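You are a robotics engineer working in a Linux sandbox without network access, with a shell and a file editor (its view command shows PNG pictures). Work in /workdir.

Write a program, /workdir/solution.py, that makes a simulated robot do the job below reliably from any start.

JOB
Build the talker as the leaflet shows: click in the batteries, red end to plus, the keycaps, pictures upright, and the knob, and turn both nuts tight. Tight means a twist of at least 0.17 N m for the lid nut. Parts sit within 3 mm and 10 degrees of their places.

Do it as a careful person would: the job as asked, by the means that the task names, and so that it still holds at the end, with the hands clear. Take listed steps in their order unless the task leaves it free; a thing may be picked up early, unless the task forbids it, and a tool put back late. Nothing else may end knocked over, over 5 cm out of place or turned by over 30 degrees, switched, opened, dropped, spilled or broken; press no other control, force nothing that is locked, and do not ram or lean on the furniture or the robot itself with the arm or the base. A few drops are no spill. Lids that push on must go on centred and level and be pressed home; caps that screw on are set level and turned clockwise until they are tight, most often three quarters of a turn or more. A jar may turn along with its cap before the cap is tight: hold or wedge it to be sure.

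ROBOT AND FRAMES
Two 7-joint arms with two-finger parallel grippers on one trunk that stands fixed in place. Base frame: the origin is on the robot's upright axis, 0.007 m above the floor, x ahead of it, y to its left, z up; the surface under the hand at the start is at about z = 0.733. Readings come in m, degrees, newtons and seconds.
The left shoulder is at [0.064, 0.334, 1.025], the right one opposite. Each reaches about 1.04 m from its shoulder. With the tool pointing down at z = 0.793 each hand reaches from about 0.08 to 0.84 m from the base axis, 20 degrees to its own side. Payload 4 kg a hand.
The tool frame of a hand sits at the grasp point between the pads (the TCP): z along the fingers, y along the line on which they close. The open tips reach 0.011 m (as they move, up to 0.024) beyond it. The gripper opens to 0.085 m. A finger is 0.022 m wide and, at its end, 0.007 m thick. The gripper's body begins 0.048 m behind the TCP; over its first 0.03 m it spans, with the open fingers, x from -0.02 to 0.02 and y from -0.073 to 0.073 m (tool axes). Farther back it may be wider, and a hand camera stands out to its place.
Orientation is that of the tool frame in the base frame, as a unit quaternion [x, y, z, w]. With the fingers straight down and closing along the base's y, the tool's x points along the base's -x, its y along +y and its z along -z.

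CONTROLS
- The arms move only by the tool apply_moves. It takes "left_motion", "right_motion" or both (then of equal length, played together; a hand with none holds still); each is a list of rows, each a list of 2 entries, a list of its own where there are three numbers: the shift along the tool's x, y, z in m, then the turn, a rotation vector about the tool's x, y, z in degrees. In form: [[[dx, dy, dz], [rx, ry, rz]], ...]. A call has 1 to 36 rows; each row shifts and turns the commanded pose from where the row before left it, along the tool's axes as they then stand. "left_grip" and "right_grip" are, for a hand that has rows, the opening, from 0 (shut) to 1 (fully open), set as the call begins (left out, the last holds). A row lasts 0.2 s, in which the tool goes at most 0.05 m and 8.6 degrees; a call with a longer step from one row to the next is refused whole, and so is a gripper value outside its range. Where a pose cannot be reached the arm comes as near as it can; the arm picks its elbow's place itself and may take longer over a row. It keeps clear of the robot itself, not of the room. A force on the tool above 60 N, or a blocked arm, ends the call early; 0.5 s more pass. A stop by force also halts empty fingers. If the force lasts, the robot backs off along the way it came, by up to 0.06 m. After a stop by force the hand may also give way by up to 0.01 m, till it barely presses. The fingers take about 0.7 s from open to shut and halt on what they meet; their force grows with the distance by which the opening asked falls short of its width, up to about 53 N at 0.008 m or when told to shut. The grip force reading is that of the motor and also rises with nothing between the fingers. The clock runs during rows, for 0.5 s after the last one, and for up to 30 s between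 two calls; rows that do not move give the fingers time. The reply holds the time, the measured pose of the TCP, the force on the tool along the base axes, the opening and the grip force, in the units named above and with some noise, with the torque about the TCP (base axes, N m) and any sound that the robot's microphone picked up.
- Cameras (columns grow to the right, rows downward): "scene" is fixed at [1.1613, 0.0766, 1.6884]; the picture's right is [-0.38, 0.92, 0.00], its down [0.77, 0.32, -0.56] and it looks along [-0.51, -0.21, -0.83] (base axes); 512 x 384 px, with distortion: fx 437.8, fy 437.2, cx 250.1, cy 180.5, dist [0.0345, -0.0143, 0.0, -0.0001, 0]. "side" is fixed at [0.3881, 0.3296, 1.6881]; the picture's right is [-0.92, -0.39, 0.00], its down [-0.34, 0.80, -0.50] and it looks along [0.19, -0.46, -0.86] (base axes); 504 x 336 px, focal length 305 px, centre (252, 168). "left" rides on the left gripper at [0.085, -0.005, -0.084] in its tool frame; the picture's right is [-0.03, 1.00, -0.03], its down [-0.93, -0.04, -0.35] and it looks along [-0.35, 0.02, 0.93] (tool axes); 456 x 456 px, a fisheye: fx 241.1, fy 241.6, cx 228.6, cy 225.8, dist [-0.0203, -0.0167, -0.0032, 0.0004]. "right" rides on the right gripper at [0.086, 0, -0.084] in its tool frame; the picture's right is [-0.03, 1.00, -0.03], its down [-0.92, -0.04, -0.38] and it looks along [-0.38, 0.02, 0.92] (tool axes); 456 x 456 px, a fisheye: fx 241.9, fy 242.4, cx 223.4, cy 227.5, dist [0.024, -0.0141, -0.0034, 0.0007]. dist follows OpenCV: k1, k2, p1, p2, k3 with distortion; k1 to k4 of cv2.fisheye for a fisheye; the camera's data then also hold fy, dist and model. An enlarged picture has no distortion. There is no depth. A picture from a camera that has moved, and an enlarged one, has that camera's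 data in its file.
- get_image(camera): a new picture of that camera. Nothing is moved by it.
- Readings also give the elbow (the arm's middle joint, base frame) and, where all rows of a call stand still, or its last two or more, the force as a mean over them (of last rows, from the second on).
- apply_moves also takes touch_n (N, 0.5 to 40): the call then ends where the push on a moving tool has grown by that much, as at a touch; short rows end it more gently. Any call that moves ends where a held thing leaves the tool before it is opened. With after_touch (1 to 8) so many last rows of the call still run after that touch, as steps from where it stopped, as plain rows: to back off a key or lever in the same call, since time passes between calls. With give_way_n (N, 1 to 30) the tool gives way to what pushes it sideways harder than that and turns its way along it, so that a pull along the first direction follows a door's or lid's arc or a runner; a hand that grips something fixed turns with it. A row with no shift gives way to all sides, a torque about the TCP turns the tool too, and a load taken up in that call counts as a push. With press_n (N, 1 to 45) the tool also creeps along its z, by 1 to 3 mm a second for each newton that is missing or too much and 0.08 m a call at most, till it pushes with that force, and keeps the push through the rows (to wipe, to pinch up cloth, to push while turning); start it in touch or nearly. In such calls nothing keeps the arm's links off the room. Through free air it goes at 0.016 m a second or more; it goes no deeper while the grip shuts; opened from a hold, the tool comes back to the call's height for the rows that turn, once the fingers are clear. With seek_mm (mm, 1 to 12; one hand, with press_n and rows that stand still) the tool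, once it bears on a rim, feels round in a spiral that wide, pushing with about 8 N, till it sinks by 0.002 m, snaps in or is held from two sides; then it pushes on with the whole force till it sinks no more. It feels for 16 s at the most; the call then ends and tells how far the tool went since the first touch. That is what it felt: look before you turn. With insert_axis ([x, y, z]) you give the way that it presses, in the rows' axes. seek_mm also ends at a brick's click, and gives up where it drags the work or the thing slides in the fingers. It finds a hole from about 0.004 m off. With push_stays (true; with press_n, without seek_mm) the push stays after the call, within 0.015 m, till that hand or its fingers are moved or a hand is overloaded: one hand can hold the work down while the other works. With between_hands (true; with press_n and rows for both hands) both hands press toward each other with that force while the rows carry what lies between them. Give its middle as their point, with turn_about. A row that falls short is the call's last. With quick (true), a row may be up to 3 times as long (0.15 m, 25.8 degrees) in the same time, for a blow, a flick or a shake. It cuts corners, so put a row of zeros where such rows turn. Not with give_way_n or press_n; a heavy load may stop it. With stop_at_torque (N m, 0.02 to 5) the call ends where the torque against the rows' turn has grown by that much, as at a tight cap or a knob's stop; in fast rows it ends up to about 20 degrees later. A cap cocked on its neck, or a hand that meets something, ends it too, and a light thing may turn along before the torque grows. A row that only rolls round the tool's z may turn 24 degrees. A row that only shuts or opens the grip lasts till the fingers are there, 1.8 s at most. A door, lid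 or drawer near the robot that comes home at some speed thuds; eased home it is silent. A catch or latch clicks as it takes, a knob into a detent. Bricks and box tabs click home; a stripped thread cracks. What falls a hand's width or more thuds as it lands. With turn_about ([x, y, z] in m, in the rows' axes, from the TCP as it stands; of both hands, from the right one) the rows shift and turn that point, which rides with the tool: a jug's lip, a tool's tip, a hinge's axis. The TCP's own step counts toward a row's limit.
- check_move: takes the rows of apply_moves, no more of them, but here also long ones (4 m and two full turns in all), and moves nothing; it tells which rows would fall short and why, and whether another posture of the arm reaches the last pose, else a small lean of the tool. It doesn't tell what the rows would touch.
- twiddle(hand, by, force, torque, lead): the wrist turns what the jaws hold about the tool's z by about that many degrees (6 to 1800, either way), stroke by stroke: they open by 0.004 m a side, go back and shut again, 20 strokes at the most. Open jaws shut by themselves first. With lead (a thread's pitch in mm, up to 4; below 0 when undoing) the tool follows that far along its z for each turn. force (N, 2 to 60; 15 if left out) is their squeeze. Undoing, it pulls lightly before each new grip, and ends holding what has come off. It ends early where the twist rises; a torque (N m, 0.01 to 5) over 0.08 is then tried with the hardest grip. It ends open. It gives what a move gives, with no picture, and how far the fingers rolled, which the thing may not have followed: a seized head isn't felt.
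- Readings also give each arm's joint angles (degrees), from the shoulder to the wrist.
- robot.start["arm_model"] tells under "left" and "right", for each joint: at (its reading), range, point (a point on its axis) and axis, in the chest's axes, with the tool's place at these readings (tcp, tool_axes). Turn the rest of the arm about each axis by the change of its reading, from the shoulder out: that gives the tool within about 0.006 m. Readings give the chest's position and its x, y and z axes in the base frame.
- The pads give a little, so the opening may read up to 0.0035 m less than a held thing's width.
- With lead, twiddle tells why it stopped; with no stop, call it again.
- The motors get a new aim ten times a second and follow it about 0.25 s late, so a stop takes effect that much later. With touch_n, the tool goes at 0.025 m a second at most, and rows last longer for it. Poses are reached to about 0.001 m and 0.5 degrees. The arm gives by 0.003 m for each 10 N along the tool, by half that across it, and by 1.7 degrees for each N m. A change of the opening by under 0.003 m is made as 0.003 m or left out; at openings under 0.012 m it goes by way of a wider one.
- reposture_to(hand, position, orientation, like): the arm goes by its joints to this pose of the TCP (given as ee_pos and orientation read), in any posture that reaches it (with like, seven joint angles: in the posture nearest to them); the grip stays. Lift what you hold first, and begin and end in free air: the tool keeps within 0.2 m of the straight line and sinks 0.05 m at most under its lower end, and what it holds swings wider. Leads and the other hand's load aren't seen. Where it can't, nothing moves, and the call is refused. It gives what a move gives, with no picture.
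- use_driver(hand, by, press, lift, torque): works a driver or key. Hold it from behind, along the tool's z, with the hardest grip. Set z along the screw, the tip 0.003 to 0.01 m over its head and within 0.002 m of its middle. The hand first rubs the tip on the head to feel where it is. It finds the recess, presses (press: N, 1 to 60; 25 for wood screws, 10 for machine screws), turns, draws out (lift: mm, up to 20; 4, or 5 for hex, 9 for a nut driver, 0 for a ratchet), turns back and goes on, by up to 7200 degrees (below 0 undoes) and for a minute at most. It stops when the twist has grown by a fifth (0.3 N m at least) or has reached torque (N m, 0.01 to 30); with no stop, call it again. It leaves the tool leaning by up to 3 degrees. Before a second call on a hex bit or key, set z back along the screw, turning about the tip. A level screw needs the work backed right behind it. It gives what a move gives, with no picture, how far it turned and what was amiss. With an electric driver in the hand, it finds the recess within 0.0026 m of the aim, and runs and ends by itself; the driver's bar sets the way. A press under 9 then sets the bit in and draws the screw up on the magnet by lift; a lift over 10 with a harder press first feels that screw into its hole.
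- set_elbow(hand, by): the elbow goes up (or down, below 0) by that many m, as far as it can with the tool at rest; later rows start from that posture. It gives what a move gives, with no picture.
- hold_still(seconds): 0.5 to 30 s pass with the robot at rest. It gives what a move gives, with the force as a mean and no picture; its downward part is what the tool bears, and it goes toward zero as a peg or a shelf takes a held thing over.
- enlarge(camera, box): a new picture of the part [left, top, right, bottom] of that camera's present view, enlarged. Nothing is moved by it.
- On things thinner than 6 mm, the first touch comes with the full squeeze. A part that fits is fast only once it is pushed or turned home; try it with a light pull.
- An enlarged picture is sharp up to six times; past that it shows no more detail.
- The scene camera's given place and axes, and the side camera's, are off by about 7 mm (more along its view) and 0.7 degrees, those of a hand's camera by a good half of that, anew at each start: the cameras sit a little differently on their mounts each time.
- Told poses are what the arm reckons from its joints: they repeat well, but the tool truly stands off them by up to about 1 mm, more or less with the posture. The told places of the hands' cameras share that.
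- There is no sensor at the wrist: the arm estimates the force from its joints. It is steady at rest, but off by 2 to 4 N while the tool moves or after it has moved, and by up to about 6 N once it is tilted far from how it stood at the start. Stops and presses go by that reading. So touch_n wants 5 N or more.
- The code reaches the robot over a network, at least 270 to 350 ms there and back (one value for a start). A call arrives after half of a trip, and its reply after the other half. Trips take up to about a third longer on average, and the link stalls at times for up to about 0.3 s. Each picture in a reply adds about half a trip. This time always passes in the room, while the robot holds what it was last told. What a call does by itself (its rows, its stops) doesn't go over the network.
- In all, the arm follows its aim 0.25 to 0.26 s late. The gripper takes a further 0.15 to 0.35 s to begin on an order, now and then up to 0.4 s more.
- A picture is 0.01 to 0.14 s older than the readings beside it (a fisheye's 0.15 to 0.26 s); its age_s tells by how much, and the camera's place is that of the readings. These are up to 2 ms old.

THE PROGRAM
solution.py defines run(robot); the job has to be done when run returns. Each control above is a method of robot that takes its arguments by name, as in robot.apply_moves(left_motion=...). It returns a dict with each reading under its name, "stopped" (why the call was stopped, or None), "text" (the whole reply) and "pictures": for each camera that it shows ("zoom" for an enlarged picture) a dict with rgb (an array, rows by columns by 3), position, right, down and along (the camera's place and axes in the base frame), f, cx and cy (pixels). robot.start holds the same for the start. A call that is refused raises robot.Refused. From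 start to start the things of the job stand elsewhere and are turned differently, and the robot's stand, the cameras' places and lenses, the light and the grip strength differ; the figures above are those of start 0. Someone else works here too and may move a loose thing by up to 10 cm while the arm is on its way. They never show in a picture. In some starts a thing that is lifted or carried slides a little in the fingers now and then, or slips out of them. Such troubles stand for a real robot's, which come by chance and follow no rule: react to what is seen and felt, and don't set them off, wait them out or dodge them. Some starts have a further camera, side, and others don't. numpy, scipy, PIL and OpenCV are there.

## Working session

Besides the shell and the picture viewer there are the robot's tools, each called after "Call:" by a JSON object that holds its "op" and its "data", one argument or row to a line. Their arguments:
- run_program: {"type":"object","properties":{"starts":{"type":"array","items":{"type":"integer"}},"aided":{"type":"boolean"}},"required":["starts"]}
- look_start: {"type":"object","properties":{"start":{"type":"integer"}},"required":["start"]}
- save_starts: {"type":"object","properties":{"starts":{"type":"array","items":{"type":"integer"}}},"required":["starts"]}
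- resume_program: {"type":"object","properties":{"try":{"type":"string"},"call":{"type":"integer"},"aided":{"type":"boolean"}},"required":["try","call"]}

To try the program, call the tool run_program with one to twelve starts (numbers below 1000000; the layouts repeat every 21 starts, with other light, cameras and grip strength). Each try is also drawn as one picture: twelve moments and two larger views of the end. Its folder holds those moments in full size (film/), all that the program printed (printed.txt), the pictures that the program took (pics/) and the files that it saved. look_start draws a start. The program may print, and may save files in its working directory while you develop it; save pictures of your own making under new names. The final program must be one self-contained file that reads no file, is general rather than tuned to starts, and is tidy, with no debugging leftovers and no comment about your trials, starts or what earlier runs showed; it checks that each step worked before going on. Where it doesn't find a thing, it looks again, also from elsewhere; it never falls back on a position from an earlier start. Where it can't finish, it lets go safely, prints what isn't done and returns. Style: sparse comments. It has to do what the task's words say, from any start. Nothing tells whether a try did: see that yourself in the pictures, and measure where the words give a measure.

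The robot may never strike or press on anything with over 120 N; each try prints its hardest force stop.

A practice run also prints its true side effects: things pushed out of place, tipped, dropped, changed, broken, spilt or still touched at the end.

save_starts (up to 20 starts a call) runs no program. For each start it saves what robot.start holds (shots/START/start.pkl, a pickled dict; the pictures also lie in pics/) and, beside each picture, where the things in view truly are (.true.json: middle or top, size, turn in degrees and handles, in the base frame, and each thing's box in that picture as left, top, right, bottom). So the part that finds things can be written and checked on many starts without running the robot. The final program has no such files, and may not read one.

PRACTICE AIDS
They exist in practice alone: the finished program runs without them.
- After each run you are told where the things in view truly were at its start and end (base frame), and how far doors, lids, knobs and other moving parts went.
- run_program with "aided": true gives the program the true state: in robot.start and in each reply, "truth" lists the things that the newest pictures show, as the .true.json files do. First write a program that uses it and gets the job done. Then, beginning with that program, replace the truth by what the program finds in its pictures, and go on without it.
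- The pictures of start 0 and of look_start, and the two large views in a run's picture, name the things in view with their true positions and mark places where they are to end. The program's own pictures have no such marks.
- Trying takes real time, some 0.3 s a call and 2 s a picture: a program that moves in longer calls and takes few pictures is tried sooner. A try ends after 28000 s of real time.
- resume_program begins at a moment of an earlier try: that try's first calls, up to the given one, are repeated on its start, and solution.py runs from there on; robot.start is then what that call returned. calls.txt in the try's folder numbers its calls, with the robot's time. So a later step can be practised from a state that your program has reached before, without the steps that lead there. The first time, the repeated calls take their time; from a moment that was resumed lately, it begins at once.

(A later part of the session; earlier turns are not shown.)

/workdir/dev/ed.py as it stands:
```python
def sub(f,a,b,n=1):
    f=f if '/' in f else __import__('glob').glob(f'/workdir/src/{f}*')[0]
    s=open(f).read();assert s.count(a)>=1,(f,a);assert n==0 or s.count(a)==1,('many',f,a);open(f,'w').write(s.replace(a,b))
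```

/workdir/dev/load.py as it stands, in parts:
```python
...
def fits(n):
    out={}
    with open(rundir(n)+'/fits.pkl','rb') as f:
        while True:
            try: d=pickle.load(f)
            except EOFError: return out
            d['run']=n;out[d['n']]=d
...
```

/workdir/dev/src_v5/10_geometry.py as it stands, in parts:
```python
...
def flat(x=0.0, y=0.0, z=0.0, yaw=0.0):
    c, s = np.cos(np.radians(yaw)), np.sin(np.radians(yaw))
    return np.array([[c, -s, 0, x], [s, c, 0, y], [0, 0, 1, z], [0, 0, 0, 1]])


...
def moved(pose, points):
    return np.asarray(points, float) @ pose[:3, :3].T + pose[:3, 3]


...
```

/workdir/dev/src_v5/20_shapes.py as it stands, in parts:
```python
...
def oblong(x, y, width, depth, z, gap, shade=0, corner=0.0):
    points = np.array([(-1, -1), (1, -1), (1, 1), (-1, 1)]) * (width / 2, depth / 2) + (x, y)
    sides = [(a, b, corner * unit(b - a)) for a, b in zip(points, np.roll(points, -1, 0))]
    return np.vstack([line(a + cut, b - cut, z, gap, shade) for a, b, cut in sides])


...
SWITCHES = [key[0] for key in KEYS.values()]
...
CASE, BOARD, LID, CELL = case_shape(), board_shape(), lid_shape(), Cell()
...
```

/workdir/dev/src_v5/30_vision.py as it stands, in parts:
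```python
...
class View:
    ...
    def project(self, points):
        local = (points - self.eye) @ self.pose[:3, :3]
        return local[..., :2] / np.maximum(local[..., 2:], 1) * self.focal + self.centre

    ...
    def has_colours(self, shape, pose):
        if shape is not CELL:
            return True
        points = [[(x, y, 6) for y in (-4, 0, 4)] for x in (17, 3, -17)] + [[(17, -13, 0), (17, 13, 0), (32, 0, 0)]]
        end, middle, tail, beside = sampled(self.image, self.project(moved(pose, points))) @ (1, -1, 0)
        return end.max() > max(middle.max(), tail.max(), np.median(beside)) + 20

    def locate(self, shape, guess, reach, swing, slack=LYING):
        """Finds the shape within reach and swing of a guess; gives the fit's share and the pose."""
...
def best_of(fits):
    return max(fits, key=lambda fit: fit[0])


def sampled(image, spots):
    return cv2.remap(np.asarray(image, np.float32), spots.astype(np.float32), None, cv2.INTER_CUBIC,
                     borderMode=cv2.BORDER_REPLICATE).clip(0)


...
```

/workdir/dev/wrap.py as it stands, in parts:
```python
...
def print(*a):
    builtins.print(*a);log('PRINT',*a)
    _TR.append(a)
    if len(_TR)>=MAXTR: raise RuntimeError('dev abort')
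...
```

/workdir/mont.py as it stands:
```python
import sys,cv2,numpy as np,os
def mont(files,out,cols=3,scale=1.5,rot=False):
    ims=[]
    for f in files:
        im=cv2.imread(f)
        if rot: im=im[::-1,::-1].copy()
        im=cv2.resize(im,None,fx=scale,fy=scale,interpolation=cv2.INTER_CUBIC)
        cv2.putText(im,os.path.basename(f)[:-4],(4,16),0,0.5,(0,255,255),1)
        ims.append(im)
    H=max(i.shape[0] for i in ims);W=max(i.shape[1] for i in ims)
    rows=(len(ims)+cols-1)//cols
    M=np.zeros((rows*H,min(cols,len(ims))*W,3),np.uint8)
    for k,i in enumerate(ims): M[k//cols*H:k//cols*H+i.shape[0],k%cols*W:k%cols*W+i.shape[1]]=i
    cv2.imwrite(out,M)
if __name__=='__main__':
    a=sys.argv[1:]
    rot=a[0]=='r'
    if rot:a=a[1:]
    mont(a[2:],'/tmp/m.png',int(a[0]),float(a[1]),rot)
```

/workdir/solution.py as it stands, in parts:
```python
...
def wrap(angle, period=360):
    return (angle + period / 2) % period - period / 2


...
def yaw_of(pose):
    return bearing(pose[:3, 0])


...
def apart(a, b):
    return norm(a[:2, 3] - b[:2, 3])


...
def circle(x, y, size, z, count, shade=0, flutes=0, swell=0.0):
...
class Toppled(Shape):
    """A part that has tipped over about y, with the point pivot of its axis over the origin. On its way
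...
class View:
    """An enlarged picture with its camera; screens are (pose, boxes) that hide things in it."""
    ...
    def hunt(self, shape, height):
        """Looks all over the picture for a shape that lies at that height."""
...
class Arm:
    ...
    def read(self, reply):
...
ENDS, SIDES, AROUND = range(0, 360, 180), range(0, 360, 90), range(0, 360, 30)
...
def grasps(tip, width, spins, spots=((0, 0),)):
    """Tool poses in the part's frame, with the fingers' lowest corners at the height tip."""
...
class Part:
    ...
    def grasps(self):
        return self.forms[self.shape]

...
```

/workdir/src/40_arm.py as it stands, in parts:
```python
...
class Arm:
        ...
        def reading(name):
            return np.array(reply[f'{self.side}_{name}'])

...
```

```bash
cd /workdir; cat src/80_job*
```

```text
# ---------------------------------------------------------------- the job

HOVER = 45
CLICK_FORCE = 38
FREE_THREAD = 1400  # a nut runs about this far before it meets the lid
NUT_OPENING = 32
SNUG = 0.06  # N m
SLOW_STROKES = (2, 8), (2, 5), (2, 5)  # degrees a row, rows
BRISK_STROKES = (10, 1), (18, 1), (16, 3), (16, 3), (23, 2)
MEASURED_STROKES = (8, 0.27), (8, 0.23), (8, 0.2)  # degrees, N m

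Load = namedtuple('Load', 'part grasp')


def in_turn(choices, count):
    return choices[count % len(choices)]


class Builder(Planner):
    def __init__(self, robot):
        super().__init__(robot)
        self.troubles = Trouble, robot.Refused
        self.handled = None

    def take(self, arm, part, grasp):
        self.handled = part
        self.travel(arm, raised(part.pose @ grasp.pose, HOVER), grasp.width + 2 * PICK_GAP)
        fallen = part.toppled or self.is_perched(part)
        if not fallen:
            self.sight(arm, part)
        hand = part.pose @ grasp.pose
        if arm.lower(raised(hand, HOVER - 8), hand) > (6 if fallen else 3):
            raise Trouble(f'the fingers met something above the {part.name}')
        arm.grip(0)
        if not max(grasp.width - 4, 1) < arm.width < grasp.width + (8 if fallen else 3):
            raise Trouble(f'the fingers missed the {part.name}')
        arm.held = inv(arm.pose) @ part.pose

    def lift(self, arm, part, grasp):
        self.take(arm, part, grasp)
        arm.load, part.wound = Load(part, grasp), 0
        arm.go(raised(arm.pose, 20), rest=0)

    def aim(self, arm, goal):
        """The tool pose that brings the held part to the goal."""
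        shape, pose = arm.load.part.shape, arm.pose @ arm.held
        if shape.round:
            goal = flat(*goal[:3, 3], yaw_of(pose))
        if tilt_of(pose) < (1 if shape.big else 5):
            pose = levelled(pose, pose[2, 3])
        return goal @ inv(pose) @ arm.pose

    def set_down(self, arm, place, grasp, margin=None):
        part, leeway = arm.load.part, 14
        self.travel(arm, raised(place @ grasp.pose, 25), margin=margin)
        with contextlib.suppress(Trouble):
            arm.find_load()
            leeway = 7
        hand = self.aim(arm, place)
        if arm.lower(raised(hand, 18), raised(hand, -0.5)) > leeway:
            self.clutter = np.vstack([self.clutter, moved(place, part.shape.tops)])
            raise Trouble(f'something lies where the {part.name} was to be set down')
        part.pose = place
        arm.let_go(PICK_GAP)

    def shift(self, part, case_pose, lane=None, margin=None):
        picks = self.holds(part, part.pose)
        place, holds = self.stopover(part, picks, case_pose, lane)
        arm, first, last = self.choose(part, picks, holds)
        self.lift(arm, part, first)
        self.set_down(arm, place, last, margin)

    def slide_case(self, part):
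        case = self.case
        place, lane, blockers = self.best_lane(part)
        for other in blockers:
            self.shift(other, place, lane)
        arm, grasp, _ = self.choose(case, self.holds(case, case.pose), self.holds(case, place))
        self.take(arm, case, grasp)
        arm.move(place @ inv(arm.held), speed=50, touch_n=15)
        case.pose = self.on_table(case, arm.pose @ arm.held)
        arm.let_go(PICK_GAP)
        self.sight(arm, case)

    def seat_of(self, part):
        return self.case.pose @ part.seat

    def seat(self, arm, grasp):
        part = arm.load.part
        for _ in range(3):
            self.travel(arm, raised(self.seat_of(part) @ grasp.pose, part.entry + 22))
            arm.find_load()
            if part.shape is not LID:
                self.sight(arm, self.case)
            hand = self.aim(arm, self.seat_of(part))
            arm.clicked = False
            arm.lower(raised(hand, part.entry + 18), raised(hand, -2))
            for options in ({}, {'seek_mm': 3}):
                if part.shape is not CELL and arm.pose[2, 3] > hand[2, 3] + 3.3 and not arm.clicked:
                    arm.bear_down(**options)
            if arm.clicked or arm.pose[2, 3] < hand[2, 3] + (8 if part.shape is CELL else 4):
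                return
            arm.rise(25)
        raise Trouble(f'the {part.name} does not go into its place')

    def click_in(self, arm, part):
        """Presses the held part home; where the fingers slide on it, pushes on its middle instead."""
        axes, arm.load = arm.pose[:3, :3], None
        if not arm.clicked:
            arm.press(CLICK_FORCE)
        arm.let_go(SEAT_GAP)
        heel = np.clip(120 * axes[2, 0], -10, 10)
        for x, y in ((0, 0), (3, 0), (-3, 0), (0, 2), (0, -2)):
            if not arm.clicked:
                self.sight(arm, self.case)
                top = moved(self.seat_of(part), (0, 0, part.shape.bounds[1, 2]))
                hand = frame(top, axes) @ flat(heel + x, y, -tip_depth(0))
                arm.grip(0)
                arm.lower(raised(hand, 15), hand)
                arm.press(CLICK_FORCE + 2)
                arm.rise()
        if not arm.clicked:
            raise Trouble(f'the {part.name} does not click')
        self.count_in(part, part.seat)

    def straddle(self, arm, part, grasp):
        """Brings the open fingers down round a nut that sits on its stud."""
        self.travel(arm, raised(self.seat_of(part) @ grasp.pose, 35), NUT_OPENING, margin=12)
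        self.sight(arm, self.case)
        hand = self.seat_of(part) @ grasp.pose
        if arm.lower(raised(hand, 25), raised(hand, -1.5)) > 5:
            raise Trouble('the fingers met something above the nut')

    def follow_case(self, arm, part):
        """Finds the case after a stroke on a nut; tells whether it has turned along."""
        before = self.case.pose
        for angle in range(0, STROKE + 1, 10):
            with contextlib.suppress(Trouble):
                pose = arm.find(self.case, before @ part.seat @ flat(yaw=-angle) @ inv(part.seat), LYING)
                if abs(six_of(inv(before) @ pose)).max() > 2:
                    self.case.pose = self.on_table(self.case, pose)
                return yaw_of(inv(pose) @ before) > 4
        raise Trouble('the case has moved')

    def run_down(self, arm, part, grasp):
        for _ in range(60):
            stroke = 10 if part.wound >= FREE_THREAD else STROKE
            stopped = arm.twiddle(stroke, SNUG)
            part.wound += stroke
            firm = self.follow_case(arm, part) or stopped
            arm.go(raised(self.seat_of(part) @ grasp.pose, -1.5), width=NUT_OPENING, rest=0)
            if firm:
                return
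        raise Trouble('a nut does not meet the lid')

    def tighten(self, arm, part, grasp):
        def turn(action, strokes):
            for stroke in strokes:
                self.straddle(arm, part, grasp)
                stopped = action(*stroke)
                arm.rise()
                if self.follow_case(arm, part):
                    return 'dragged'
                if stopped:
                    return 'stopped'
            return None

        arm.load = None
        self.run_down(arm, part, grasp)
        if (turn(arm.wrench, SLOW_STROKES) or turn(arm.twiddle, MEASURED_STROKES) == 'stopped'
                or turn(arm.wrench, BRISK_STROKES)):
            return
        if not turn(arm.twiddle, [(8, SNUG)]):
            raise Trouble('a nut is still loose')
        print('A nut is as tight as the pads get it; they slip before its twist can be measured.')

    def inspect(self, arm, part):
        """Looks whether the part sits right, if need be from several sides."""
        whole = Part('talker', self.case.shape.joined(part.shape, part.seat))
        arm.grip(OPEN)
        for eye in itertools.chain([arm], self.tour(self.seat_of(part)[:3, 3], 240, 4)):
            with contextlib.suppress(Trouble):
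                case = eye.find(whole, self.case.pose, LYING)
                pose = inv(case) @ eye.find(part, case @ part.seat, *((LOOSE, 8) if part.shape.big else (SEATED,)))
                off = six_of(inv(part.seat) @ pose)
                if (max(norm(off[:3]), case[2, 3] - self.height) < (2.8 if part.shape.big else 2.2)
                        and norm(off[3:5 if part.shape.round else 6]) < 1.5):
                    self.case.pose = self.on_table(self.case, case)
                    self.count_in(part, levelled(pose, part.seat[2, 3]) if part.shape.big else part.seat)
                    return
        raise Trouble(f'the {part.name} does not sit right')

    def count_in(self, part, pose):
        """From here on the part is a piece of the case."""
        self.loose.remove(part)
        self.fitted.append(part)
        grips = self.case.grasps
        if part.shape is LID:
            grips = [grasp._replace(pose=pose @ grasp.pose) for grasp in part.grasps]
        self.case.shape = self.case.shape.joined(part.shape, pose)
        self.case.forms = {self.case.shape: grips}
        if part.shape is BOARD:
            for other in self.loose[:len(KEYS)]:
                other.seat = pose @ inv(BOARD_SEAT) @ other.seat

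    def is_on_stud(self, part):
        return part.shape is NUT and apart(part.pose, self.seat_of(part)) < 3.5

    def advance(self, part):
        """Does the next thing that it takes to get the part into its place."""
        picks, seats = self.holds(part, part.pose), self.seat_holds(part, self.case.pose)
        arm, first, last = self.choose(part, seats if self.is_on_stud(part) else picks, seats)
        if self.is_on_stud(part):
            self.straddle(arm, part, last)
            self.fasten(arm, part, last)
        elif least(seats) > DETOUR:
            self.slide_case(part)
        elif least(picks + kept(part, seats)) >= least(picks) + least(seats) + DETOUR:
            self.shift(part, self.case.pose)
        else:
            if part.shape is LID:  # once in the hand, it hides the case
                self.travel(arm, raised(self.seat_of(part) @ last.pose, HOVER), OPEN)
                self.sight(arm, self.case)
            self.lift(arm, part, first)
            self.seat(arm, last)
            self.fasten(arm, part, last)

    def fasten(self, arm, part, grasp):
        if part.clicks:
            self.click_in(arm, part)
            return
        if part.shape is NUT:
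            self.tighten(arm, part, grasp)
        else:
            arm.let_go(SEAT_GAP)
        self.inspect(arm, part)

    def share_out(self):
        """Of two like parts, gives each seat the one that is easier to bring there."""
        twins = self.loose[:2]
        if len(twins) == 2 and twins[0].shape is twins[1].shape and not self.is_perched(twins[0]):
            picks = [self.holds(part, part.pose) for part in twins]
            seats = [kept(part, self.seat_holds(part, self.case.pose)) for part in twins]
            costs = least(np.array(picks)[:, None] + seats).clip(0, 2 * AWKWARD)
            if costs[::-1].trace() < costs.trace():
                twins[0].pose, twins[1].pose = twins[1].pose, twins[0].pose

    def fit_next(self):
        part = self.loose[0]
        for _ in range(5):
            self.share_out()
            self.advance(part)
            if part in self.fitted:
                return
        raise Trouble(f'there is no way to bring the {part.name} to its place')

    def clear_hands(self):
        for arm in self.arms:
            load, arm.load = arm.load, None
            if load:
                arm.grip(0)
            if load and arm.width > 5:
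                arm.load = load
                arm.rise(25)
                picks = self.only(arm, *load)
                place, holds = self.stopover(load.part, picks, self.case.pose)
                self.set_down(arm, place, self.choose(load.part, picks, holds)[2], margin=30)
            elif arm.pose[2, 3] < self.height + 130:
                arm.let_go(SEAT_GAP)

    def examine(self, part):
        """Looks from several sides for a part near its last place, however it may lie."""
        guess, big, tops = self.on_table(part, part.pose), part.shape.big, self.obstacles(part)
        point = guess[:3, 3] + 25 * UP
        views = [arm.look(point, part.shape.radius + 90) for arm in self.tour(point, 340 if big else 260, 3)]
        taken = [other.shape.middle(other.pose if other in self.loose else self.seat_of(other))
                 for other in self.loose + self.fitted if other is not part and not (big or other.shape.big)]
        fits = [(CONFIRMED + 0.05, None, None)]
        for shape in part.forms if len(views) > 1 else ():
            for share, pose in fits_of_fallen(views, shape, guess, np.reshape(taken, (-1, 3))):
                below = tops[norm(tops[:, :2] - pose[:2, 3], axis=1) < shape.radius + 3, 2]
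                hovers = pose[2, 3] - shape.rest > below.max(initial=self.height) + 5
                fits.append((share - shape.doubt - 0.15 * hovers - tilt_of(pose) / 400, shape, pose))
        _, shape, pose = best_of(fits)
        if shape:
            part.shape, part.pose, part.searches = shape, pose, 0
            if not self.is_perched(part):
                part.pose = self.on_table(part, shape.laid_flat(pose))
        return bool(shape)

    def tip(self, part, goal):
        """Takes a toppled part with the hand tilted one way and sets it down tilted the other way."""
        arm, grasp, hand = self.righting(part, goal)
        self.lift(arm, part, grasp)
        self.travel(arm, hand)
        clearance = moved(hand @ arm.held, part.shape.edges[:, :3])[:, 2].min() - self.height
        arm.lower(raised(hand, -clearance - 1))
        arm.let_go(12)

    def stand_up(self, part):
        self.handled = part
        for extra in (0, 0, 6, 6, -6, -6, 0, 0):
            if not self.examine(part):
                break
            if not part.toppled:
                return
            self.tip(part, part.shape.goal + extra)
        raise Trouble(f'the {part.name} has toppled over')

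    def recover(self):
        """Empties the hands, finds everything anew, and stands what has fallen on the bare table."""
        self.clear_hands()
        part, things = self.handled, [self.case, *self.loose]
        found = part in self.loose and self.examine(part)
        if part in self.loose and not found:
            part.shape = in_turn(list(part.forms), part.searches)
            part.searches += 1
        missing = self.survey([other for other in things if not (found and other is part)])
        if part in missing and part in self.loose:  # it may lie on one of the big things
            part.pose = in_turn([other.pose for other in things if other.shape.big], part.searches - 1)
        if part in missing or self.loose[0] in missing:
            self.handled = part if part in missing else self.loose[0]
            raise Trouble(f'not to be seen: {names(missing)}')
        for other in self.loose:
            if other.toppled:
                self.stand_up(other)
        if found and self.is_perched(part) and not self.is_on_stud(part):
            self.shift(part, self.case.pose, margin=30)

    def persist(self, step, remedy=None):
        for attempt in range(10):
            try:
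                if attempt and remedy:
                    remedy()
                step()
                return
            except self.troubles as trouble:
                print(f'Trying again: {trouble}')
        raise Trouble('ten tries did not do it')

    def build(self):
        self.persist(self.calibrate)
        self.persist(self.take_stock)
        while self.loose:
            self.persist(self.fit_next, self.recover)


def run(robot):
    builder = Builder(robot)
    try:
        builder.build()
        print('The talker is built.')
    except Trouble as trouble:
        print(f'Giving up: {trouble}. Not fitted: {names(builder.loose)}.')
        with contextlib.suppress(*builder.troubles):
            builder.clear_hands()
    for arm in builder.arms:
        with contextlib.suppress(*builder.troubles):
            builder.park(arm)
```

```bash
cd /workdir; cat runs/085_start106/printed.txt; ls runs/085_start106; ls runs/085_start106/pics | wc -l; cat dev/dbg.py; cat dev/wrap.py; ls dev; ls shots | head -50
```

```text
Trying again: the board does not go into its place
Trying again: the board does not go into its place
Trying again: the board does not go into its place
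Trying again: the board does not go into its place
Trying again: the board does not go into its place
Trying again: the board does not go into its place
Trying again: the board does not go into its place
Trying again: the board does not go into its place
Trying again: the board does not go into its place
Trying again: the board does not go into its place
Giving up: ten tries did not do it. Not fitted: board, more keycap, drink keycap, eat keycap, yes keycap, no keycap, help keycap, lid, nut, nut, knob.
calls.txt
film
film.png
pics
printed.txt
solution.py
796
# ---- dev only
import pickle,time,re,builtins
np.set_printoptions(suppress=True,precision=2,linewidth=200)
def ps(T): return f"[{T[0,3]:.2f} {T[1,3]:.2f} {T[2,3]:.2f} yaw {yaw_of(T):.2f} tilt {min(tilt_of(T),180-tilt_of(T)):.2f}]"
def log(*a):
    with open('log.txt','a') as f: builtins.print(*a,file=f)
def shape_name(sh):
    if isinstance(sh,Toppled): return f'T{tilt_of(sh.turn):.0f}_{len(sh.barrels)}'
    for k,v in {**globals(),**KEYCAPS}.items():
        if v is sh: return k
    return 'other'
_T0=time.time();_N=[0];_Z=[0];_CALL=[0]
def overlay(v,shape,T,txt):
    im=v.rgb.copy()
    e=shape.seen_from(moved(inv(T),v.eye));P=moved(T,e[:,:3]);P=P[v.shows(P)]
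    for u in v.project(P): cv2.circle(im,(int(u[0]*16),int(u[1]*16)),12,(255,0,255),-1,cv2.LINE_AA,4)
    cv2.putText(im,txt,(4,16),0,.5,(255,255,0),1)
    return im
_locate=View.locate
def locate(self,shape,guess,reach,swing,slack=LYING):
    q,T=_locate(self,shape,guess,reach,swing,slack)
    if _QUIET[0] or self.size[0]>1000: return q,T
    _LG[0]=guess;_N[0]+=1;n=shape_name(shape)
    log(f'   fit{_N[0]} {n} q={q:.2f}',ps(T),'d',six_of(inv(guess)@T))
    cv2.imwrite(f'fit{_N[0]:03d}_{n}.jpg',overlay(self,shape,T,f'{_N[0]} {n} {q:.2f}')[...,::-1],[1,92])
    with open('fits.pkl','ab') as f: pickle.dump(dict(n=_N[0],shape=n,call=self.call,fix=inv(self.told)@self.pose,screens=self.screens,guess=guess,reach=reach,swing=swing,slack=slack,q=q,T=T),f)
    return q,T
View.locate=locate
_QUIET=[0];_hunt=View.hunt
def hunt(self,shape,*a):
    _QUIET[0]=1;q,T=_hunt(self,shape,*a);_QUIET[0]=0
    log(f'   hunt {shape_name(shape)} q={q:.2f}',ps(T));return q,T
View.hunt=hunt
_sweep=View.sweep
def sweep(self,shape,*a):
    was=_QUIET[0];_QUIET[0]=1;fits=_sweep(self,shape,*a);_QUIET[0]=was
    q,T=best_of(fits) if shape is CASE else max(fits,key=lambda fit: fit[0] - norm((fit[1] - _LG[0])[:3, 3] * (0.04, 0.04, 0.02)))
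    if was: return fits
    log(f'   gauge q={q:.2f}',ps(T),'d',six_of(inv(_LG[0])@T))
    if self.size[0]<1000: cv2.imwrite(f'fit{_N[0]:03d}_g.jpg',overlay(self,shape,T,f'{_N[0]} g {q:.2f}')[...,::-1],[1,92])
    return fits
_LG=[np.eye(4)]
View.sweep=sweep
_ff=fits_of_fallen
def fits_of_fallen(views,shape,guess,taken):
    t=time.time();_QUIET[0]=1;F=_ff(views,shape,guess,taken);q,T=max(F+[(0,guess)],key=lambda f:f[0]-tilt_of(f[1])/400);_QUIET[0]=0
    _N[0]+=1;n=shape_name(shape)
    key={'CELL':'battery','NUT':'nut','KNOB':'knob','SPEAKER':'speaker','LID':'talker lid','BOARD':'board'}.get(n,n+' keycap')
    if n[0]=='T': key=_KEY[0]
    _KEY[0]=key
    tr=[(np.round(np.array(t['centre'])*1e3),t['yaw'],t.get('tilt')) for k,v in TRUTH.items() if key in k and 'rest' not in k for t in v]
    tr=sorted(tr,key=lambda t:norm(t[0][:2]-guess[:2,3]))[:1]
    log(f'   rum{_N[0]} {n} v{len(views)} q={q:.2f}',ps(T),'guess',guess[:3,3].round(),'truth',*(tr[0] if tr else ()),f'{time.time()-t:.0f}s')
    cv2.imwrite(f'rum{_N[0]:03d}_{n}.jpg',np.hstack([overlay(v,shape,T,f'{_N[0]} {n} {q:.2f}') for v in views])[...,::-1],[1,92])
    with open('rums.pkl','ab') as f: pickle.dump(dict(n=_N[0],shape=n,views=[dict(call=v.call,fix=inv(v.told)@v.pose,screens=v.screens) for v in views],guess=guess,taken=taken,q=q,T=T,truth=tr),f)
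    return F
_KEY=['']
_vinit=View.__init__
def vinit(self,picture,*a,**k):
    _vinit(self,picture,*a,**k);self.call=picture.get('call')
View.__init__=vinit
TRUTH={};MAXT=6000
class Spy:
    def __init__(s,robot):
        s._r=robot;s.start=robot.start;s.Refused=robot.Refused;s.note(robot.start)
    def note(s,o):
        if o.get('truth'):
            for n in {t['name'] for t in o['truth']}: TRUTH[n]=[t for t in o['truth'] if t['name']==n]
    def __getattr__(s,name):
        def f(**k):
            _CALL[0]+=1
            if time.time()-_T0>MAXT: raise RuntimeError('dev time abort')
            o=getattr(s._r,name)(**k);s.note(o)
            if name=='enlarge': o['pictures']['zoom']['call']=_Z[0];_Z[0]+=1
            h=k.get('hand') or ('left' if 'left_motion' in k else 'right')
            if h+'_ee_pos' in o:
                T=frame(np.array(o[h+'_ee_pos'])*1e3,Rotation.from_quat(o[h+'_orientation']).as_matrix())
                opt={a:(len(b) if 'motion' in a else b if isinstance(b,bool) else np.round(b,3).tolist()) for a,b in k.items() if a not in('hand','like','position','orientation')}
                ex={a:b for a,b in o.items() if not a.startswith(('left_','right_','chest','left joints','right joints')) and a not in('text','time_s','truth','pictures') and b}
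                log(_CALL[0],o['time_s'],f'({time.time()-_T0:.0f})',name[:5],h[0],*[f'{a.split("_")[-1] if a.startswith(h) else a}={b}' for a,b in opt.items()],ps(T),'F',o[h+'_ft_force'],'M',o[h+'_wrist_torque'],'w',round(o[h+'_width']*1e3,1),o[h+'_finger_force'],'j3,7',o[h+'_joint angles'][2],o[h+'_joint angles'][6],*np.round(o[h+'_elbow'][:2],3),ex or '',[l for l in o['text'].split('\n') if ':' not in l and l.strip()] or '')
            return o
        return f
def true_pose(t,z): return flat(t['centre'][0]*1e3,t['centre'][1]*1e3,z,t['yaw'])

_scan=Arm.scan;_S=[0]
def scan(self):
    v=_scan(self);_S[0]+=1
    cv2.imwrite(f'scan{_S[0]}.png',v.rgb[...,::-1])
    pickle.dump(dict(side=self.side,told=v.told,fix=self.mount_error,f=v.focal,c=v.centre+.5,screens=v.screens),open(f'scan{_S[0]}.pkl','wb'))
    log('scan',_S[0],f'({time.time()-_T0:.0f})')
    return v
Arm.scan=scan
# ---- dev only: run with logging
import builtins,traceback
def print(*a):
    builtins.print(*a);log('PRINT',*a)
    _TR.append(a)
    if len(_TR)>=MAXTR: raise RuntimeError('dev abort')
_TR=[];MAXTR=6
for _n in ('take','set_down','slide_case','seat','click_in','straddle','examine','tighten','inspect','clear_hands','survey','calibrate','tip','shift'):
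    if hasattr(Builder,_n):
        def _w(f,n=_n):
            def g(self,*a,**k):
                log('##',n,*[x.name if isinstance(x,Part) else x.side if isinstance(x,Arm) else f'spin{x.spin} tilt{x.tilt} w{x.width}' if isinstance(x,Grasp) else '' for x in a],f'call {_CALL[0]}')
                return f(self,*a,**k)
            return g
        setattr(Builder,_n,_w(getattr(Builder,_n)))
_advance=Builder.advance
def _adv(self,part):
    st={k:v for k,v in self.__dict__.items() if k!='arms'}
    def pk(p): return dict(pose=p.pose,seat=p.seat,name=p.name)
    st=dict(height=self.height,clutter=self.clutter,ground=self.ground.sides,airspace=self.airspace.sides,first_yaw=self.first_yaw,
            case=self.case.pose,loose=[pk(p) for p in self.loose],fitted=list(_FITTED),mounts=[a.mount_error for a in self.arms])
    pickle.dump(st,open(f'state_{_CALL[0]:04d}.pkl','wb'))
    log(f'#### advance {part.name} call {_CALL[0]}')
    return _advance(self,part)
Builder.advance=_adv
_FITTED=[];_joined=Shape.joined
def _j(self,other,pose):
    _FITTED.append(pose);return _joined(self,other,pose)
Shape.joined=_j
_run=run
def run(robot):
    try: _run(Spy(robot))
    except Exception: builtins.print(traceback.format_exc()[-600:] if len(_TR)<MAXTR else "dev abort")
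adv.py
cal.py
cal2.py
case0.pkl
case1.pkl
case2.pkl
dbg.py
drop.py
ed.py
ex.py
fix.pkl
fix0.py
gs.py
hs.py
icons.pkl
lg.sh
load.py
m1.py
m2.py
m3.py
m4.py
m5.py
m6.py
m7.py
maps.py
maps2.py
meas.py
mkresume.py
nuts.py
p1.py
pr.py
rs.py
skip.py
sm.sh
src_v0
src_v1
src_v2
src_v3
src_v4
src_v5
t1.py
t10.py
t11.py
t12.py
t13.py
t14.py
t15.py
t16.py
t17.py
t18.py
t2.py
t3.py
t3b.py
t4.py
t5.py
t6.py
t7.py
t8.py
t9.py
tips.py
topple.py
tot.py
wrap.py
x1.py
x10.py
x11.py
x12.py
x13.py
x14.py
x15.py
x16.py
x17.py
x18.py
x19.py
x2.py
x20.py
x21.py
x22.py
x23.py
x24.py
x25.py
x26.py
x27.py
x28.py
x29.py
x3.py
x30.py
x4.py
x5.py
x6.py
x7.py
x8.py
x9.py
0
1
10
1001
10010
11
11011
12
12012
13
13013
14
14014
15
15015
16
16016
17
17017
18
18018
19
19019
2
20
2002
20020
21
22
23
3
3003
4
4004
42
5
5005
6
6006
7
7007
8
8008
9
9009
```

View /workdir/runs/085_start106/pics/137_zoom.png

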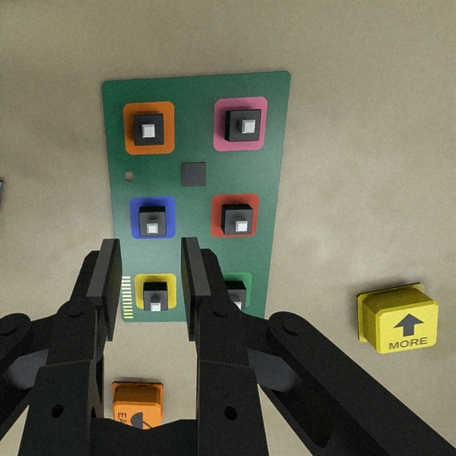

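```bash
cd /workdir/dev; cat ed.py; cat ../build.py; python3 - <<'E'
from ed import sub
sub('30','''    def has_colours(self, shape, pose):
        if shape is not CELL:
''','''    def has_colours(self, shape, pose):
        """Tells which way round a part lies whose edges look alike both ways."""
        if shape is BOARD:
            pads = [oblong(x, y, 22, 22, 2, 4)[:, :3] for x, y in SWITCHES]
            return (sampled(self.image, self.project(moved(pose, pads))).mean(1) * PAD_HUES).sum() > 0
        if shape is not CELL:
''')
sub('30','''        fit = best_of(self.locate(shape, pose, 4 * shape.stride, 10) for _, pose in leads[:6])
''','''        fit = best_of(self.locate(shape, pose @ flat(yaw=turn), 4 * shape.stride, 10)
                      for _, pose in leads[:6] for turn in {0, 180 * shape.big})
''')
sub('20','''BOARD_Y = -30.0
''','''PAD_HUES = [(0, 1, -1), (-1, 0, 1), (1, -1, 0), (-1, 1, 0), (1, 0, -1), (0, -1, 1)]  # red, green, blue
BOARD_Y = -30.0
''')
sub('40','''        self.squeeze = float(reading('finger_force'))
''','')
E
cd ..; python3 build.py; awk 'length>118{print FILENAME": "FNR": "length}' src/*; ls runs | wc -l; ls runs/*/scan1.png | wc -l;  ls runs/*/fits.pkl | wc -l; cat dev/hs.py | head -60
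```

```text
def sub(f,a,b,n=1):
    f=f if '/' in f else __import__('glob').glob(f'/workdir/src/{f}*')[0]
    s=open(f).read();assert s.count(a)>=1,(f,a);assert n==0 or s.count(a)==1,('many',f,a);open(f,'w').write(s.replace(a,b))
import glob,sys,os
src=os.environ.get('SRC','/workdir/src')
fs=sorted(glob.glob(src+'/*.py'))+['/workdir/dev/'+f for f in sys.argv[1:]]
s='\n\n'.join(open(f).read().rstrip()+'\n' for f in fs)
compile(s,'solution.py','exec')
open('/workdir/solution.py','w').write(s);print(len(s.splitlines()),'lines')
1748 lines
src/50_parts.py: 29: 119
161
88
88
import re,glob,collections,sys
import numpy as np
np.set_printoptions(suppress=True,precision=1,linewidth=220)
def P(l):
    m=re.search(r'\[([-\d.]+) ([-\d.]+) ([-\d.]+) yaw ([-\d.]+) tilt ([-\d.]+)\]',l);return np.array([float(x) for x in m.groups()])
Z=dict(battery=17.45,speaker=5.9,board=11.7,key=24,lid=12.4,nut=34,knob=33)
H=collections.defaultdict(list);S=collections.defaultdict(list)
for f in sorted(sum((glob.glob(f'runs/{a}_*/log.txt') for a in sys.argv[1:]),[])):
    L=open(f).read().split('\n');adv='';h=None
    for i,l in enumerate(L):
        if l.startswith('####'): adv=l.split()[2];adv=adv if adv in Z else 'key'
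        if ' other q' in l or ' CASE q' in l: h=P(l)[2]
        if l.startswith('## seat'):
            try:
                j=next(k for k in range(i,i+8) if 'touch_n=8' in L[k]);g=next(k for k in range(i,j) if 'gauge' in L[k])
            except Exception: continue
            off=P(L[g])[2]-P(L[g-2])[2]-h-Z[adv]
            H[adv].append(P(L[j])[2]+off)
            if 'seek_mm' in L[j+1]: S[adv].append((round(P(L[j])[2]+off,1),round(P(L[j+1])[2]+off,1),'S' if 'sank' in L[j+1] else '-'))
for k,v in H.items():
    print(k,dict(sorted(collections.Counter((np.round(np.array(v)*2)/2).tolist()).items())));print('   ',*[f'{a}>{b}{c}' for a,b,c in S[k]])
```

```bash
cd /workdir/dev; python3 - <<'E'
from ed import sub
sub('50','''        return {Toppled(180, edges=[circle(0, 0, 7, 0, 24, 1)], **body, goal=95, doubt=-0.14): grasps(3, 25.5, AROUND),
                Toppled(90, edges=[circle(0, 0, 7, 0, 36)], **body): grasps(3, 25.5, ENDS)}
''','''        upturned = Toppled(180, edges=[circle(0, 0, 7, 0, 24, 1)], **body, goal=95, doubt=-0.14)
        return {upturned: grasps(3, 25.5, AROUND),
                Toppled(90, edges=[circle(0, 0, 7, 0, 36)], **body): grasps(3, 25.5, ENDS)}
''')
E
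cd ..; python3 build.py; cat > dev/t19.py <<'E'
import sys,glob,pickle,re,json,os,time
sys.path.insert(0,'/workdir')
from solution import *
np.set_printoptions(suppress=True,precision=1,linewidth=200)
def score(v,pose):
    pads = [oblong(x, y, 22, 22, 2, 4)[:, :3] for x, y in SWITCHES]
    return (sampled(v.image, v.project(moved(pose, pads))).mean(1) * PAD_HUES).sum()
def scanview(d,i):
    m=pickle.load(open(f'{d}/scan{i}.pkl','rb'));rgb=cv2.imread(f'{d}/scan{i}.png')[...,::-1]
    T=m['told']
    return View(dict(rgb=rgb,f=m['f'],cx=m['c'][0],cy=m['c'][1],position=T[:3,3]/1000,right=T[:3,0],down=T[:3,1],along=T[:3,2]),m['fix'],m['screens'])
seen=set()
for d in sorted(glob.glob('/workdir/runs/*'))[::-1]:
    s=d.split('start')[-1]
    st=sorted(glob.glob(d+'/state_*.pkl'))
    if s in seen or not st or not os.path.exists(d+'/scan2.pkl') or '## calibrate' not in open(d+'/log.txt').read(): continue
    seen.add(s)
    S=pickle.load(open(st[0],'rb'))
    B=[p['pose'] for p in S['loose'] if p['name']=='board']
    if not B: continue
    B=B[0];out=[]
    for i in (1,2):
        v=scanview(d,i);t=time.time()
        q,T=v.hunt(BOARD,S['height']+BOARD.rest)
        out.append(f'q={q:.2f} d={apart(T,B):.0f} yaw={wrap(yaw_of(T)-yaw_of(B)):.0f} sc={score(v,B):.0f}/{score(v,B@flat(yaw=180)):.0f} {time.time()-t:.0f}s')
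    print(d.split('/')[-1],*out,sep=' | ',flush=True)
E
timeout 570 python3 dev/t19.py
```

```text
1749 lines
084_start9 | q=0.85 d=0 yaw=0 sc=338/-338 9s | q=0.69 d=3 yaw=0 sc=212/-212 9s
084_start6 | q=0.92 d=0 yaw=0 sc=381/-381 9s | q=0.24 d=608 yaw=-115 sc=0/-0 9s
084_start19 | q=0.88 d=0 yaw=-0 sc=316/-316 8s | q=0.77 d=2 yaw=-0 sc=260/-260 9s
084_start16 | q=0.89 d=0 yaw=-0 sc=308/-308 9s | q=0.24 d=607 yaw=-76 sc=-1/1 9s
084_start12 | q=0.89 d=0 yaw=0 sc=268/-268 9s | q=0.26 d=680 yaw=-69 sc=-6/6 9s
084_start11 | q=0.91 d=0 yaw=-0 sc=269/-269 9s | q=0.33 d=794 yaw=-128 sc=5/-5 9s
081_start4 | q=0.89 d=0 yaw=0 sc=317/-317 9s | q=0.78 d=2 yaw=0 sc=134/-134 9s
081_start18 | q=0.88 d=0 yaw=0 sc=299/-299 9s | q=0.22 d=578 yaw=16 sc=38/-38 9s
081_start15 | q=0.82 d=0 yaw=0 sc=355/-355 8s | q=0.85 d=2 yaw=-0 sc=277/-277 8s
081_start10 | q=0.87 d=0 yaw=-0 sc=319/-319 8s | q=0.26 d=742 yaw=-77 sc=-11/11 9s
071_start206 | q=0.84 d=0 yaw=0 sc=329/-329 8s | q=0.88 d=2 yaw=0 sc=256/-256 8s
071_start202 | q=0.92 d=0 yaw=0 sc=337/-337 8s | q=0.19 d=589 yaw=168 sc=5/-5 9s
051_start5 | q=0.94 d=0 yaw=0 sc=434/-434 9s | q=0.28 d=608 yaw=-114 sc=136/-136 9s
051_start20 | q=0.84 d=0 yaw=0 sc=310/-310 9s | q=0.32 d=694 yaw=-101 sc=-9/9 9s
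051_start1 | q=0.85 d=0 yaw=0 sc=346/-346 9s | q=0.87 d=0 yaw=0 sc=252/-252 8s
050_start8 | q=0.90 d=0 yaw=-0 sc=256/-256 8s | q=0.61 d=2 yaw=0 sc=238/-238 9s
050_start3 | q=0.90 d=0 yaw=0 sc=312/-312 9s | q=0.30 d=718 yaw=38 sc=3/-3 9s
050_start2 | q=0.86 d=0 yaw=-0 sc=282/-282 9s | q=0.29 d=725 yaw=124 sc=-74/74 9s
050_start13 | q=0.89 d=0 yaw=-0 sc=275/-275 9s | q=0.20 d=594 yaw=79 sc=-1/1 9s
048_start7 | q=0.92 d=0 yaw=0 sc=453/-453 9s | q=0.81 d=1 yaw=-0 sc=289/-289 9s
044_start0 | q=0.87 d=0 yaw=0 sc=332/-332 9s | q=0.24 d=376 yaw=-30 sc=17/-17 9s
038_start17 | q=0.77 d=0 yaw=0 sc=374/-374 9s | q=0.78 d=1 yaw=0 sc=301/-301 9s
038_start14 | q=0.92 d=0 yaw=0 sc=345/-345 8s | q=0.24 d=683 yaw=-16 sc=-2/2 8s
```

```bash
cd /workdir; ls runs/084_start9/pics | head -8; cat runs/084_start9/pics/010_zoom.json; cat > dev/t20.py <<'E'
import sys,glob,pickle,re,json,os,time
sys.path.insert(0,'/workdir')
from solution import *
def score(v,pose):
    pads = [oblong(x, y, 22, 22, 2, 4)[:, :3] for x, y in SWITCHES]
    return (sampled(v.image, v.project(moved(pose, pads))).mean(1) * PAD_HUES).sum()
for d in sorted(glob.glob('/workdir/runs/*'))[::-1]:
    if not os.path.exists(d+'/fits.pkl') or '## calibrate' not in open(d+'/log.txt').read(): continue
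    Z=sorted(glob.glob(d+'/pics/*_zoom.png'));out=[]
    f=open(d+'/fits.pkl','rb')
    while 1:
        try: r=pickle.load(f)
        except Exception: break
        if r['shape']=='BOARD' and r['q']>.45 and r['call'] is not None and r['call']<len(Z):
            p=json.load(open(Z[r['call']][:-3]+'json'));p['rgb']=cv2.imread(Z[r['call']])[...,::-1]
            v=View(p,r['fix'],r['screens']);out.append(round(score(v,r['T'])))
    print(d.split('/')[-1],out,end='; ')
E
timeout 570 python3 dev/t20.py
```

```text
000_left.json
000_left.png
000_right.json
000_right.png
000_scene.json
000_scene.png
000_side.json
000_side.png
084_start9 [372, 312, 383]; 084_start6 [298, 209, 317]; 084_start19 [337, 264, 292, 246, 338]; 084_start16 [259, 181, 348]; 084_start12 [261, 200, 287]; 084_start11 [305, 223, 129, 213]; 081_start9 [369, 313, 395]; 081_start6 [288, 279, 209, 304]; 081_start4 [352, 271, 339, 223, 299]; 081_start18 [283, 178, 310]; 081_start15 [243, 261, 331]; 081_start10 [372, 379, 325, 391]; 071_start9 [370, 314, 396]; 071_start6 [289, 207, 305]; 071_start4 [333, 260, 326, 241, 305]; 071_start206 [375, 313, 390]; 071_start202 [289, 228, 324]; 071_start15 [245, 262, 344]; 051_start5 [465, 393, 514]; 051_start20 [327, 185, 339, 280, 373]; 051_start16 []; 051_start10 [369, 319, 381]; 051_start1 [285, 174, 232]; 050_start8 [215, 177, 302, 257, 329]; 050_start3 [369, 301, 376]; 050_start2 [252, -13, 0]; 050_start13 [232, 157, 260]; 050_start1 [285, 172, 228]; 049_start7 []; 049_start4 []; 048_start7 []; 048_start4 []; 048_start12 []; 047_start4 []; 047_start12 []; 045_start4 []; 045_start12 []; 044_start5 [462, 442, 421, 502]; 044_start4 [354, 271, 332, 225, 315]; 044_start3 []; 044_start2 []; 044_start1 [1, -1, 0]; 044_start0 [317, 193, 308]; 040_start9 [370, 309, 382]; 040_start18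 [283, 180, 310]; 040_start11 [304, 222, 267]; 040_start10 [373, 326, 382]; 038_start9 []; 038_start7 [388, 237, 359, 217, 351]; 038_start6 [284, 215, 309]; 038_start19 [325, 274, 308, 255, 335]; 038_start18 []; 038_start17 [405, 336, 399]; 038_start16 [253, 179, 326]; 038_start15 [244, 259, 345]; 038_start14 [329, 211, 349]; 038_start12 [255, 199, 289]; 038_start11 [290, 225, 253]; 038_start10 [375, 330, 385]; 031_start8 [212, 169, 292, 256, 316]; 031_start7 [390, 229, 361, 206, 342]; 031_start6 [295, 202, 318]; 031_start5 [466, 419, 500]; 031_start4 [362, 267, 328, 234, 312]; 031_start3 [381, 303, 375]; 031_start20 [327, 191, 325, 268, 373]; 031_start2 [262, 256, 306]; 030_start4 []; 030_start20 [324, 191, 323, 267, 374]; 030_start2 []; 030_start1 [290, 168, 228]; 027_start13 [236, 154, 268]; 026_start0 [306, 194, 310]; 025_start0 []; cat: runs/084_start9/pics/010_zoom.json: No such file or directory
```

```bash
cd /workdir; cat runs/085_start104/printed.txt; head -30 runs/085_start104/calls.txt | cut -c1-250; wc -l runs/085_start10*/calls.txt
```

```text
Trying again: something lies where the help keycap was to be set down
The talker is built.
1 0.3 s get_image
2 0.8 s get_image
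3 10.1 s reposture_to
4 19.4 s reposture_to
5 19.9 s enlarge
6 20.4 s enlarge
7 44.9 s apply_moves
8 48.5 s apply_moves
9 48.8 s enlarge
10 54.8 s apply_moves
11 55.1 s enlarge
12 58.7 s apply_moves
13 59.0 s enlarge
14 65.1 s apply_moves
15 65.5 s enlarge
16 70.4 s apply_moves
17 74.5 s apply_moves
18 74.9 s enlarge
19 81.3 s apply_moves
20 81.7 s enlarge
21 85.3 s apply_moves
22 85.7 s enlarge
23 91.8 s apply_moves
24 92.3 s enlarge
25 97.2 s apply_moves
26 97.5 s get_image
27 98.3 s enlarge
28 99.0 s enlarge
29 99.5 s enlarge
30 100.1 s enlarge
  560 runs/085_start104/calls.txt
  479 runs/085_start105/calls.txt
  768 runs/085_start106/calls.txt
  659 runs/085_start107/calls.txt
  619 runs/085_start108/calls.txt
  515 runs/085_start109/calls.txt
 3600 total
```

View /workdir/runs/085_start107/film.png

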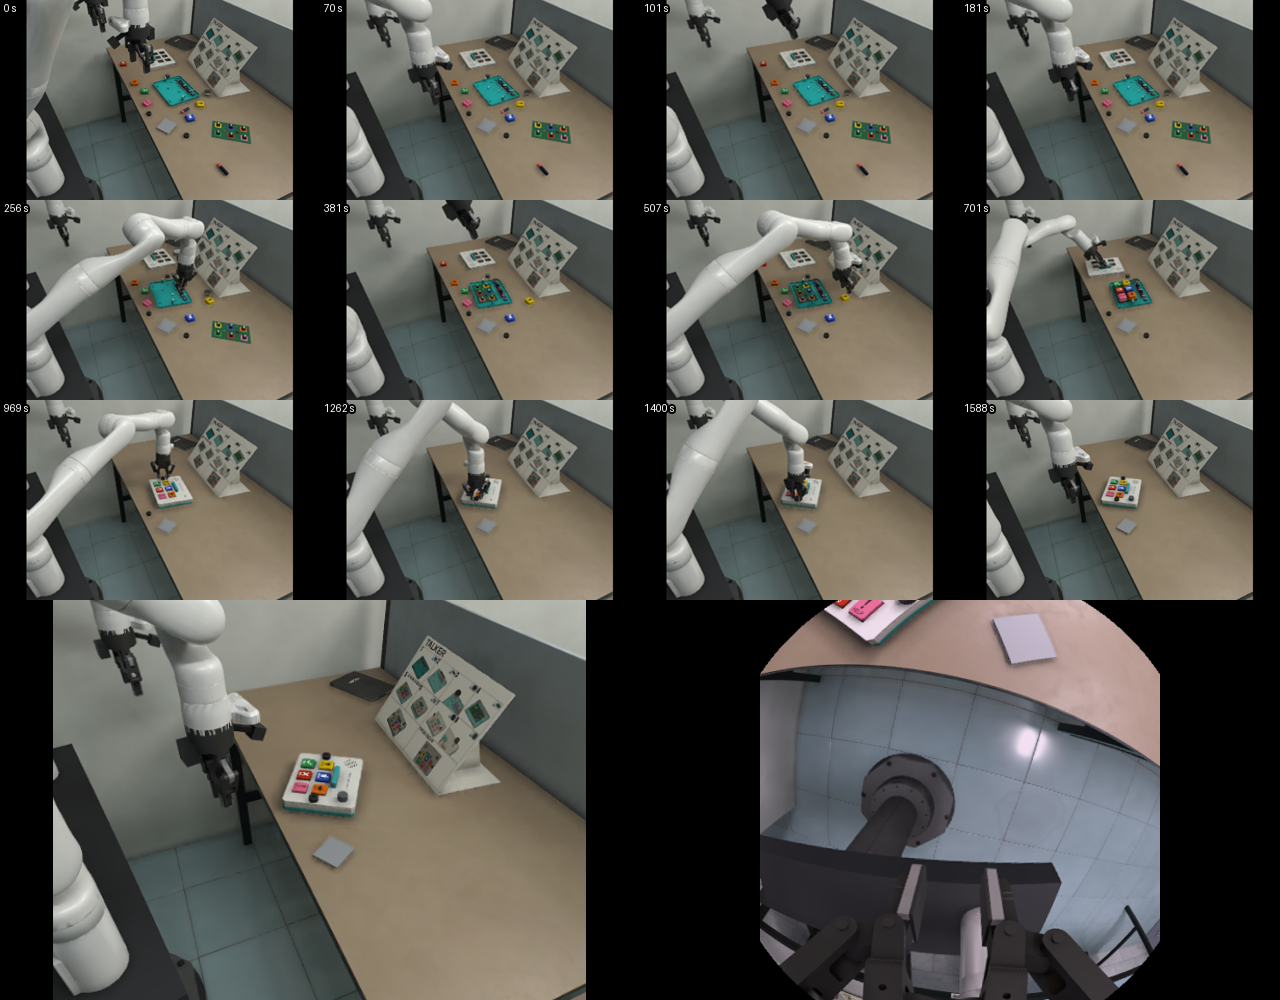

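```bash
cd /workdir; for d in 050_start2 044_start1; do ls runs/$d/pics/*_zoom.png | wc -l; grep -c enlarge runs/$d/calls.txt; ls runs/$d/*BOARD*; done; python3 mont.py 3 0.8 runs/050_start2/*BOARD.jpg runs/044_start1/*BOARD.jpg; awk '{print $1,$2,$4}' runs/085_start104/calls.txt | grep -n get_image; ls runs/085_start104/pics/*.png | wc -l;  grep -c enlarge runs/085_start104/calls.txt
```

```text
593
593
runs/050_start2/fit062_BOARD.jpg
runs/050_start2/fit063_BOARD.jpg
runs/050_start2/fit066_BOARD.jpg
813
813
runs/044_start1/fit026_BOARD.jpg
runs/044_start1/fit027_BOARD.jpg
runs/044_start1/fit030_BOARD.jpg
1:1 0.3 get_image
2:2 0.8 get_image
26:26 97.5 get_image
41:41 112.0 get_image
217:217 542.1 get_image
232:232 556.2 get_image
207
197
```

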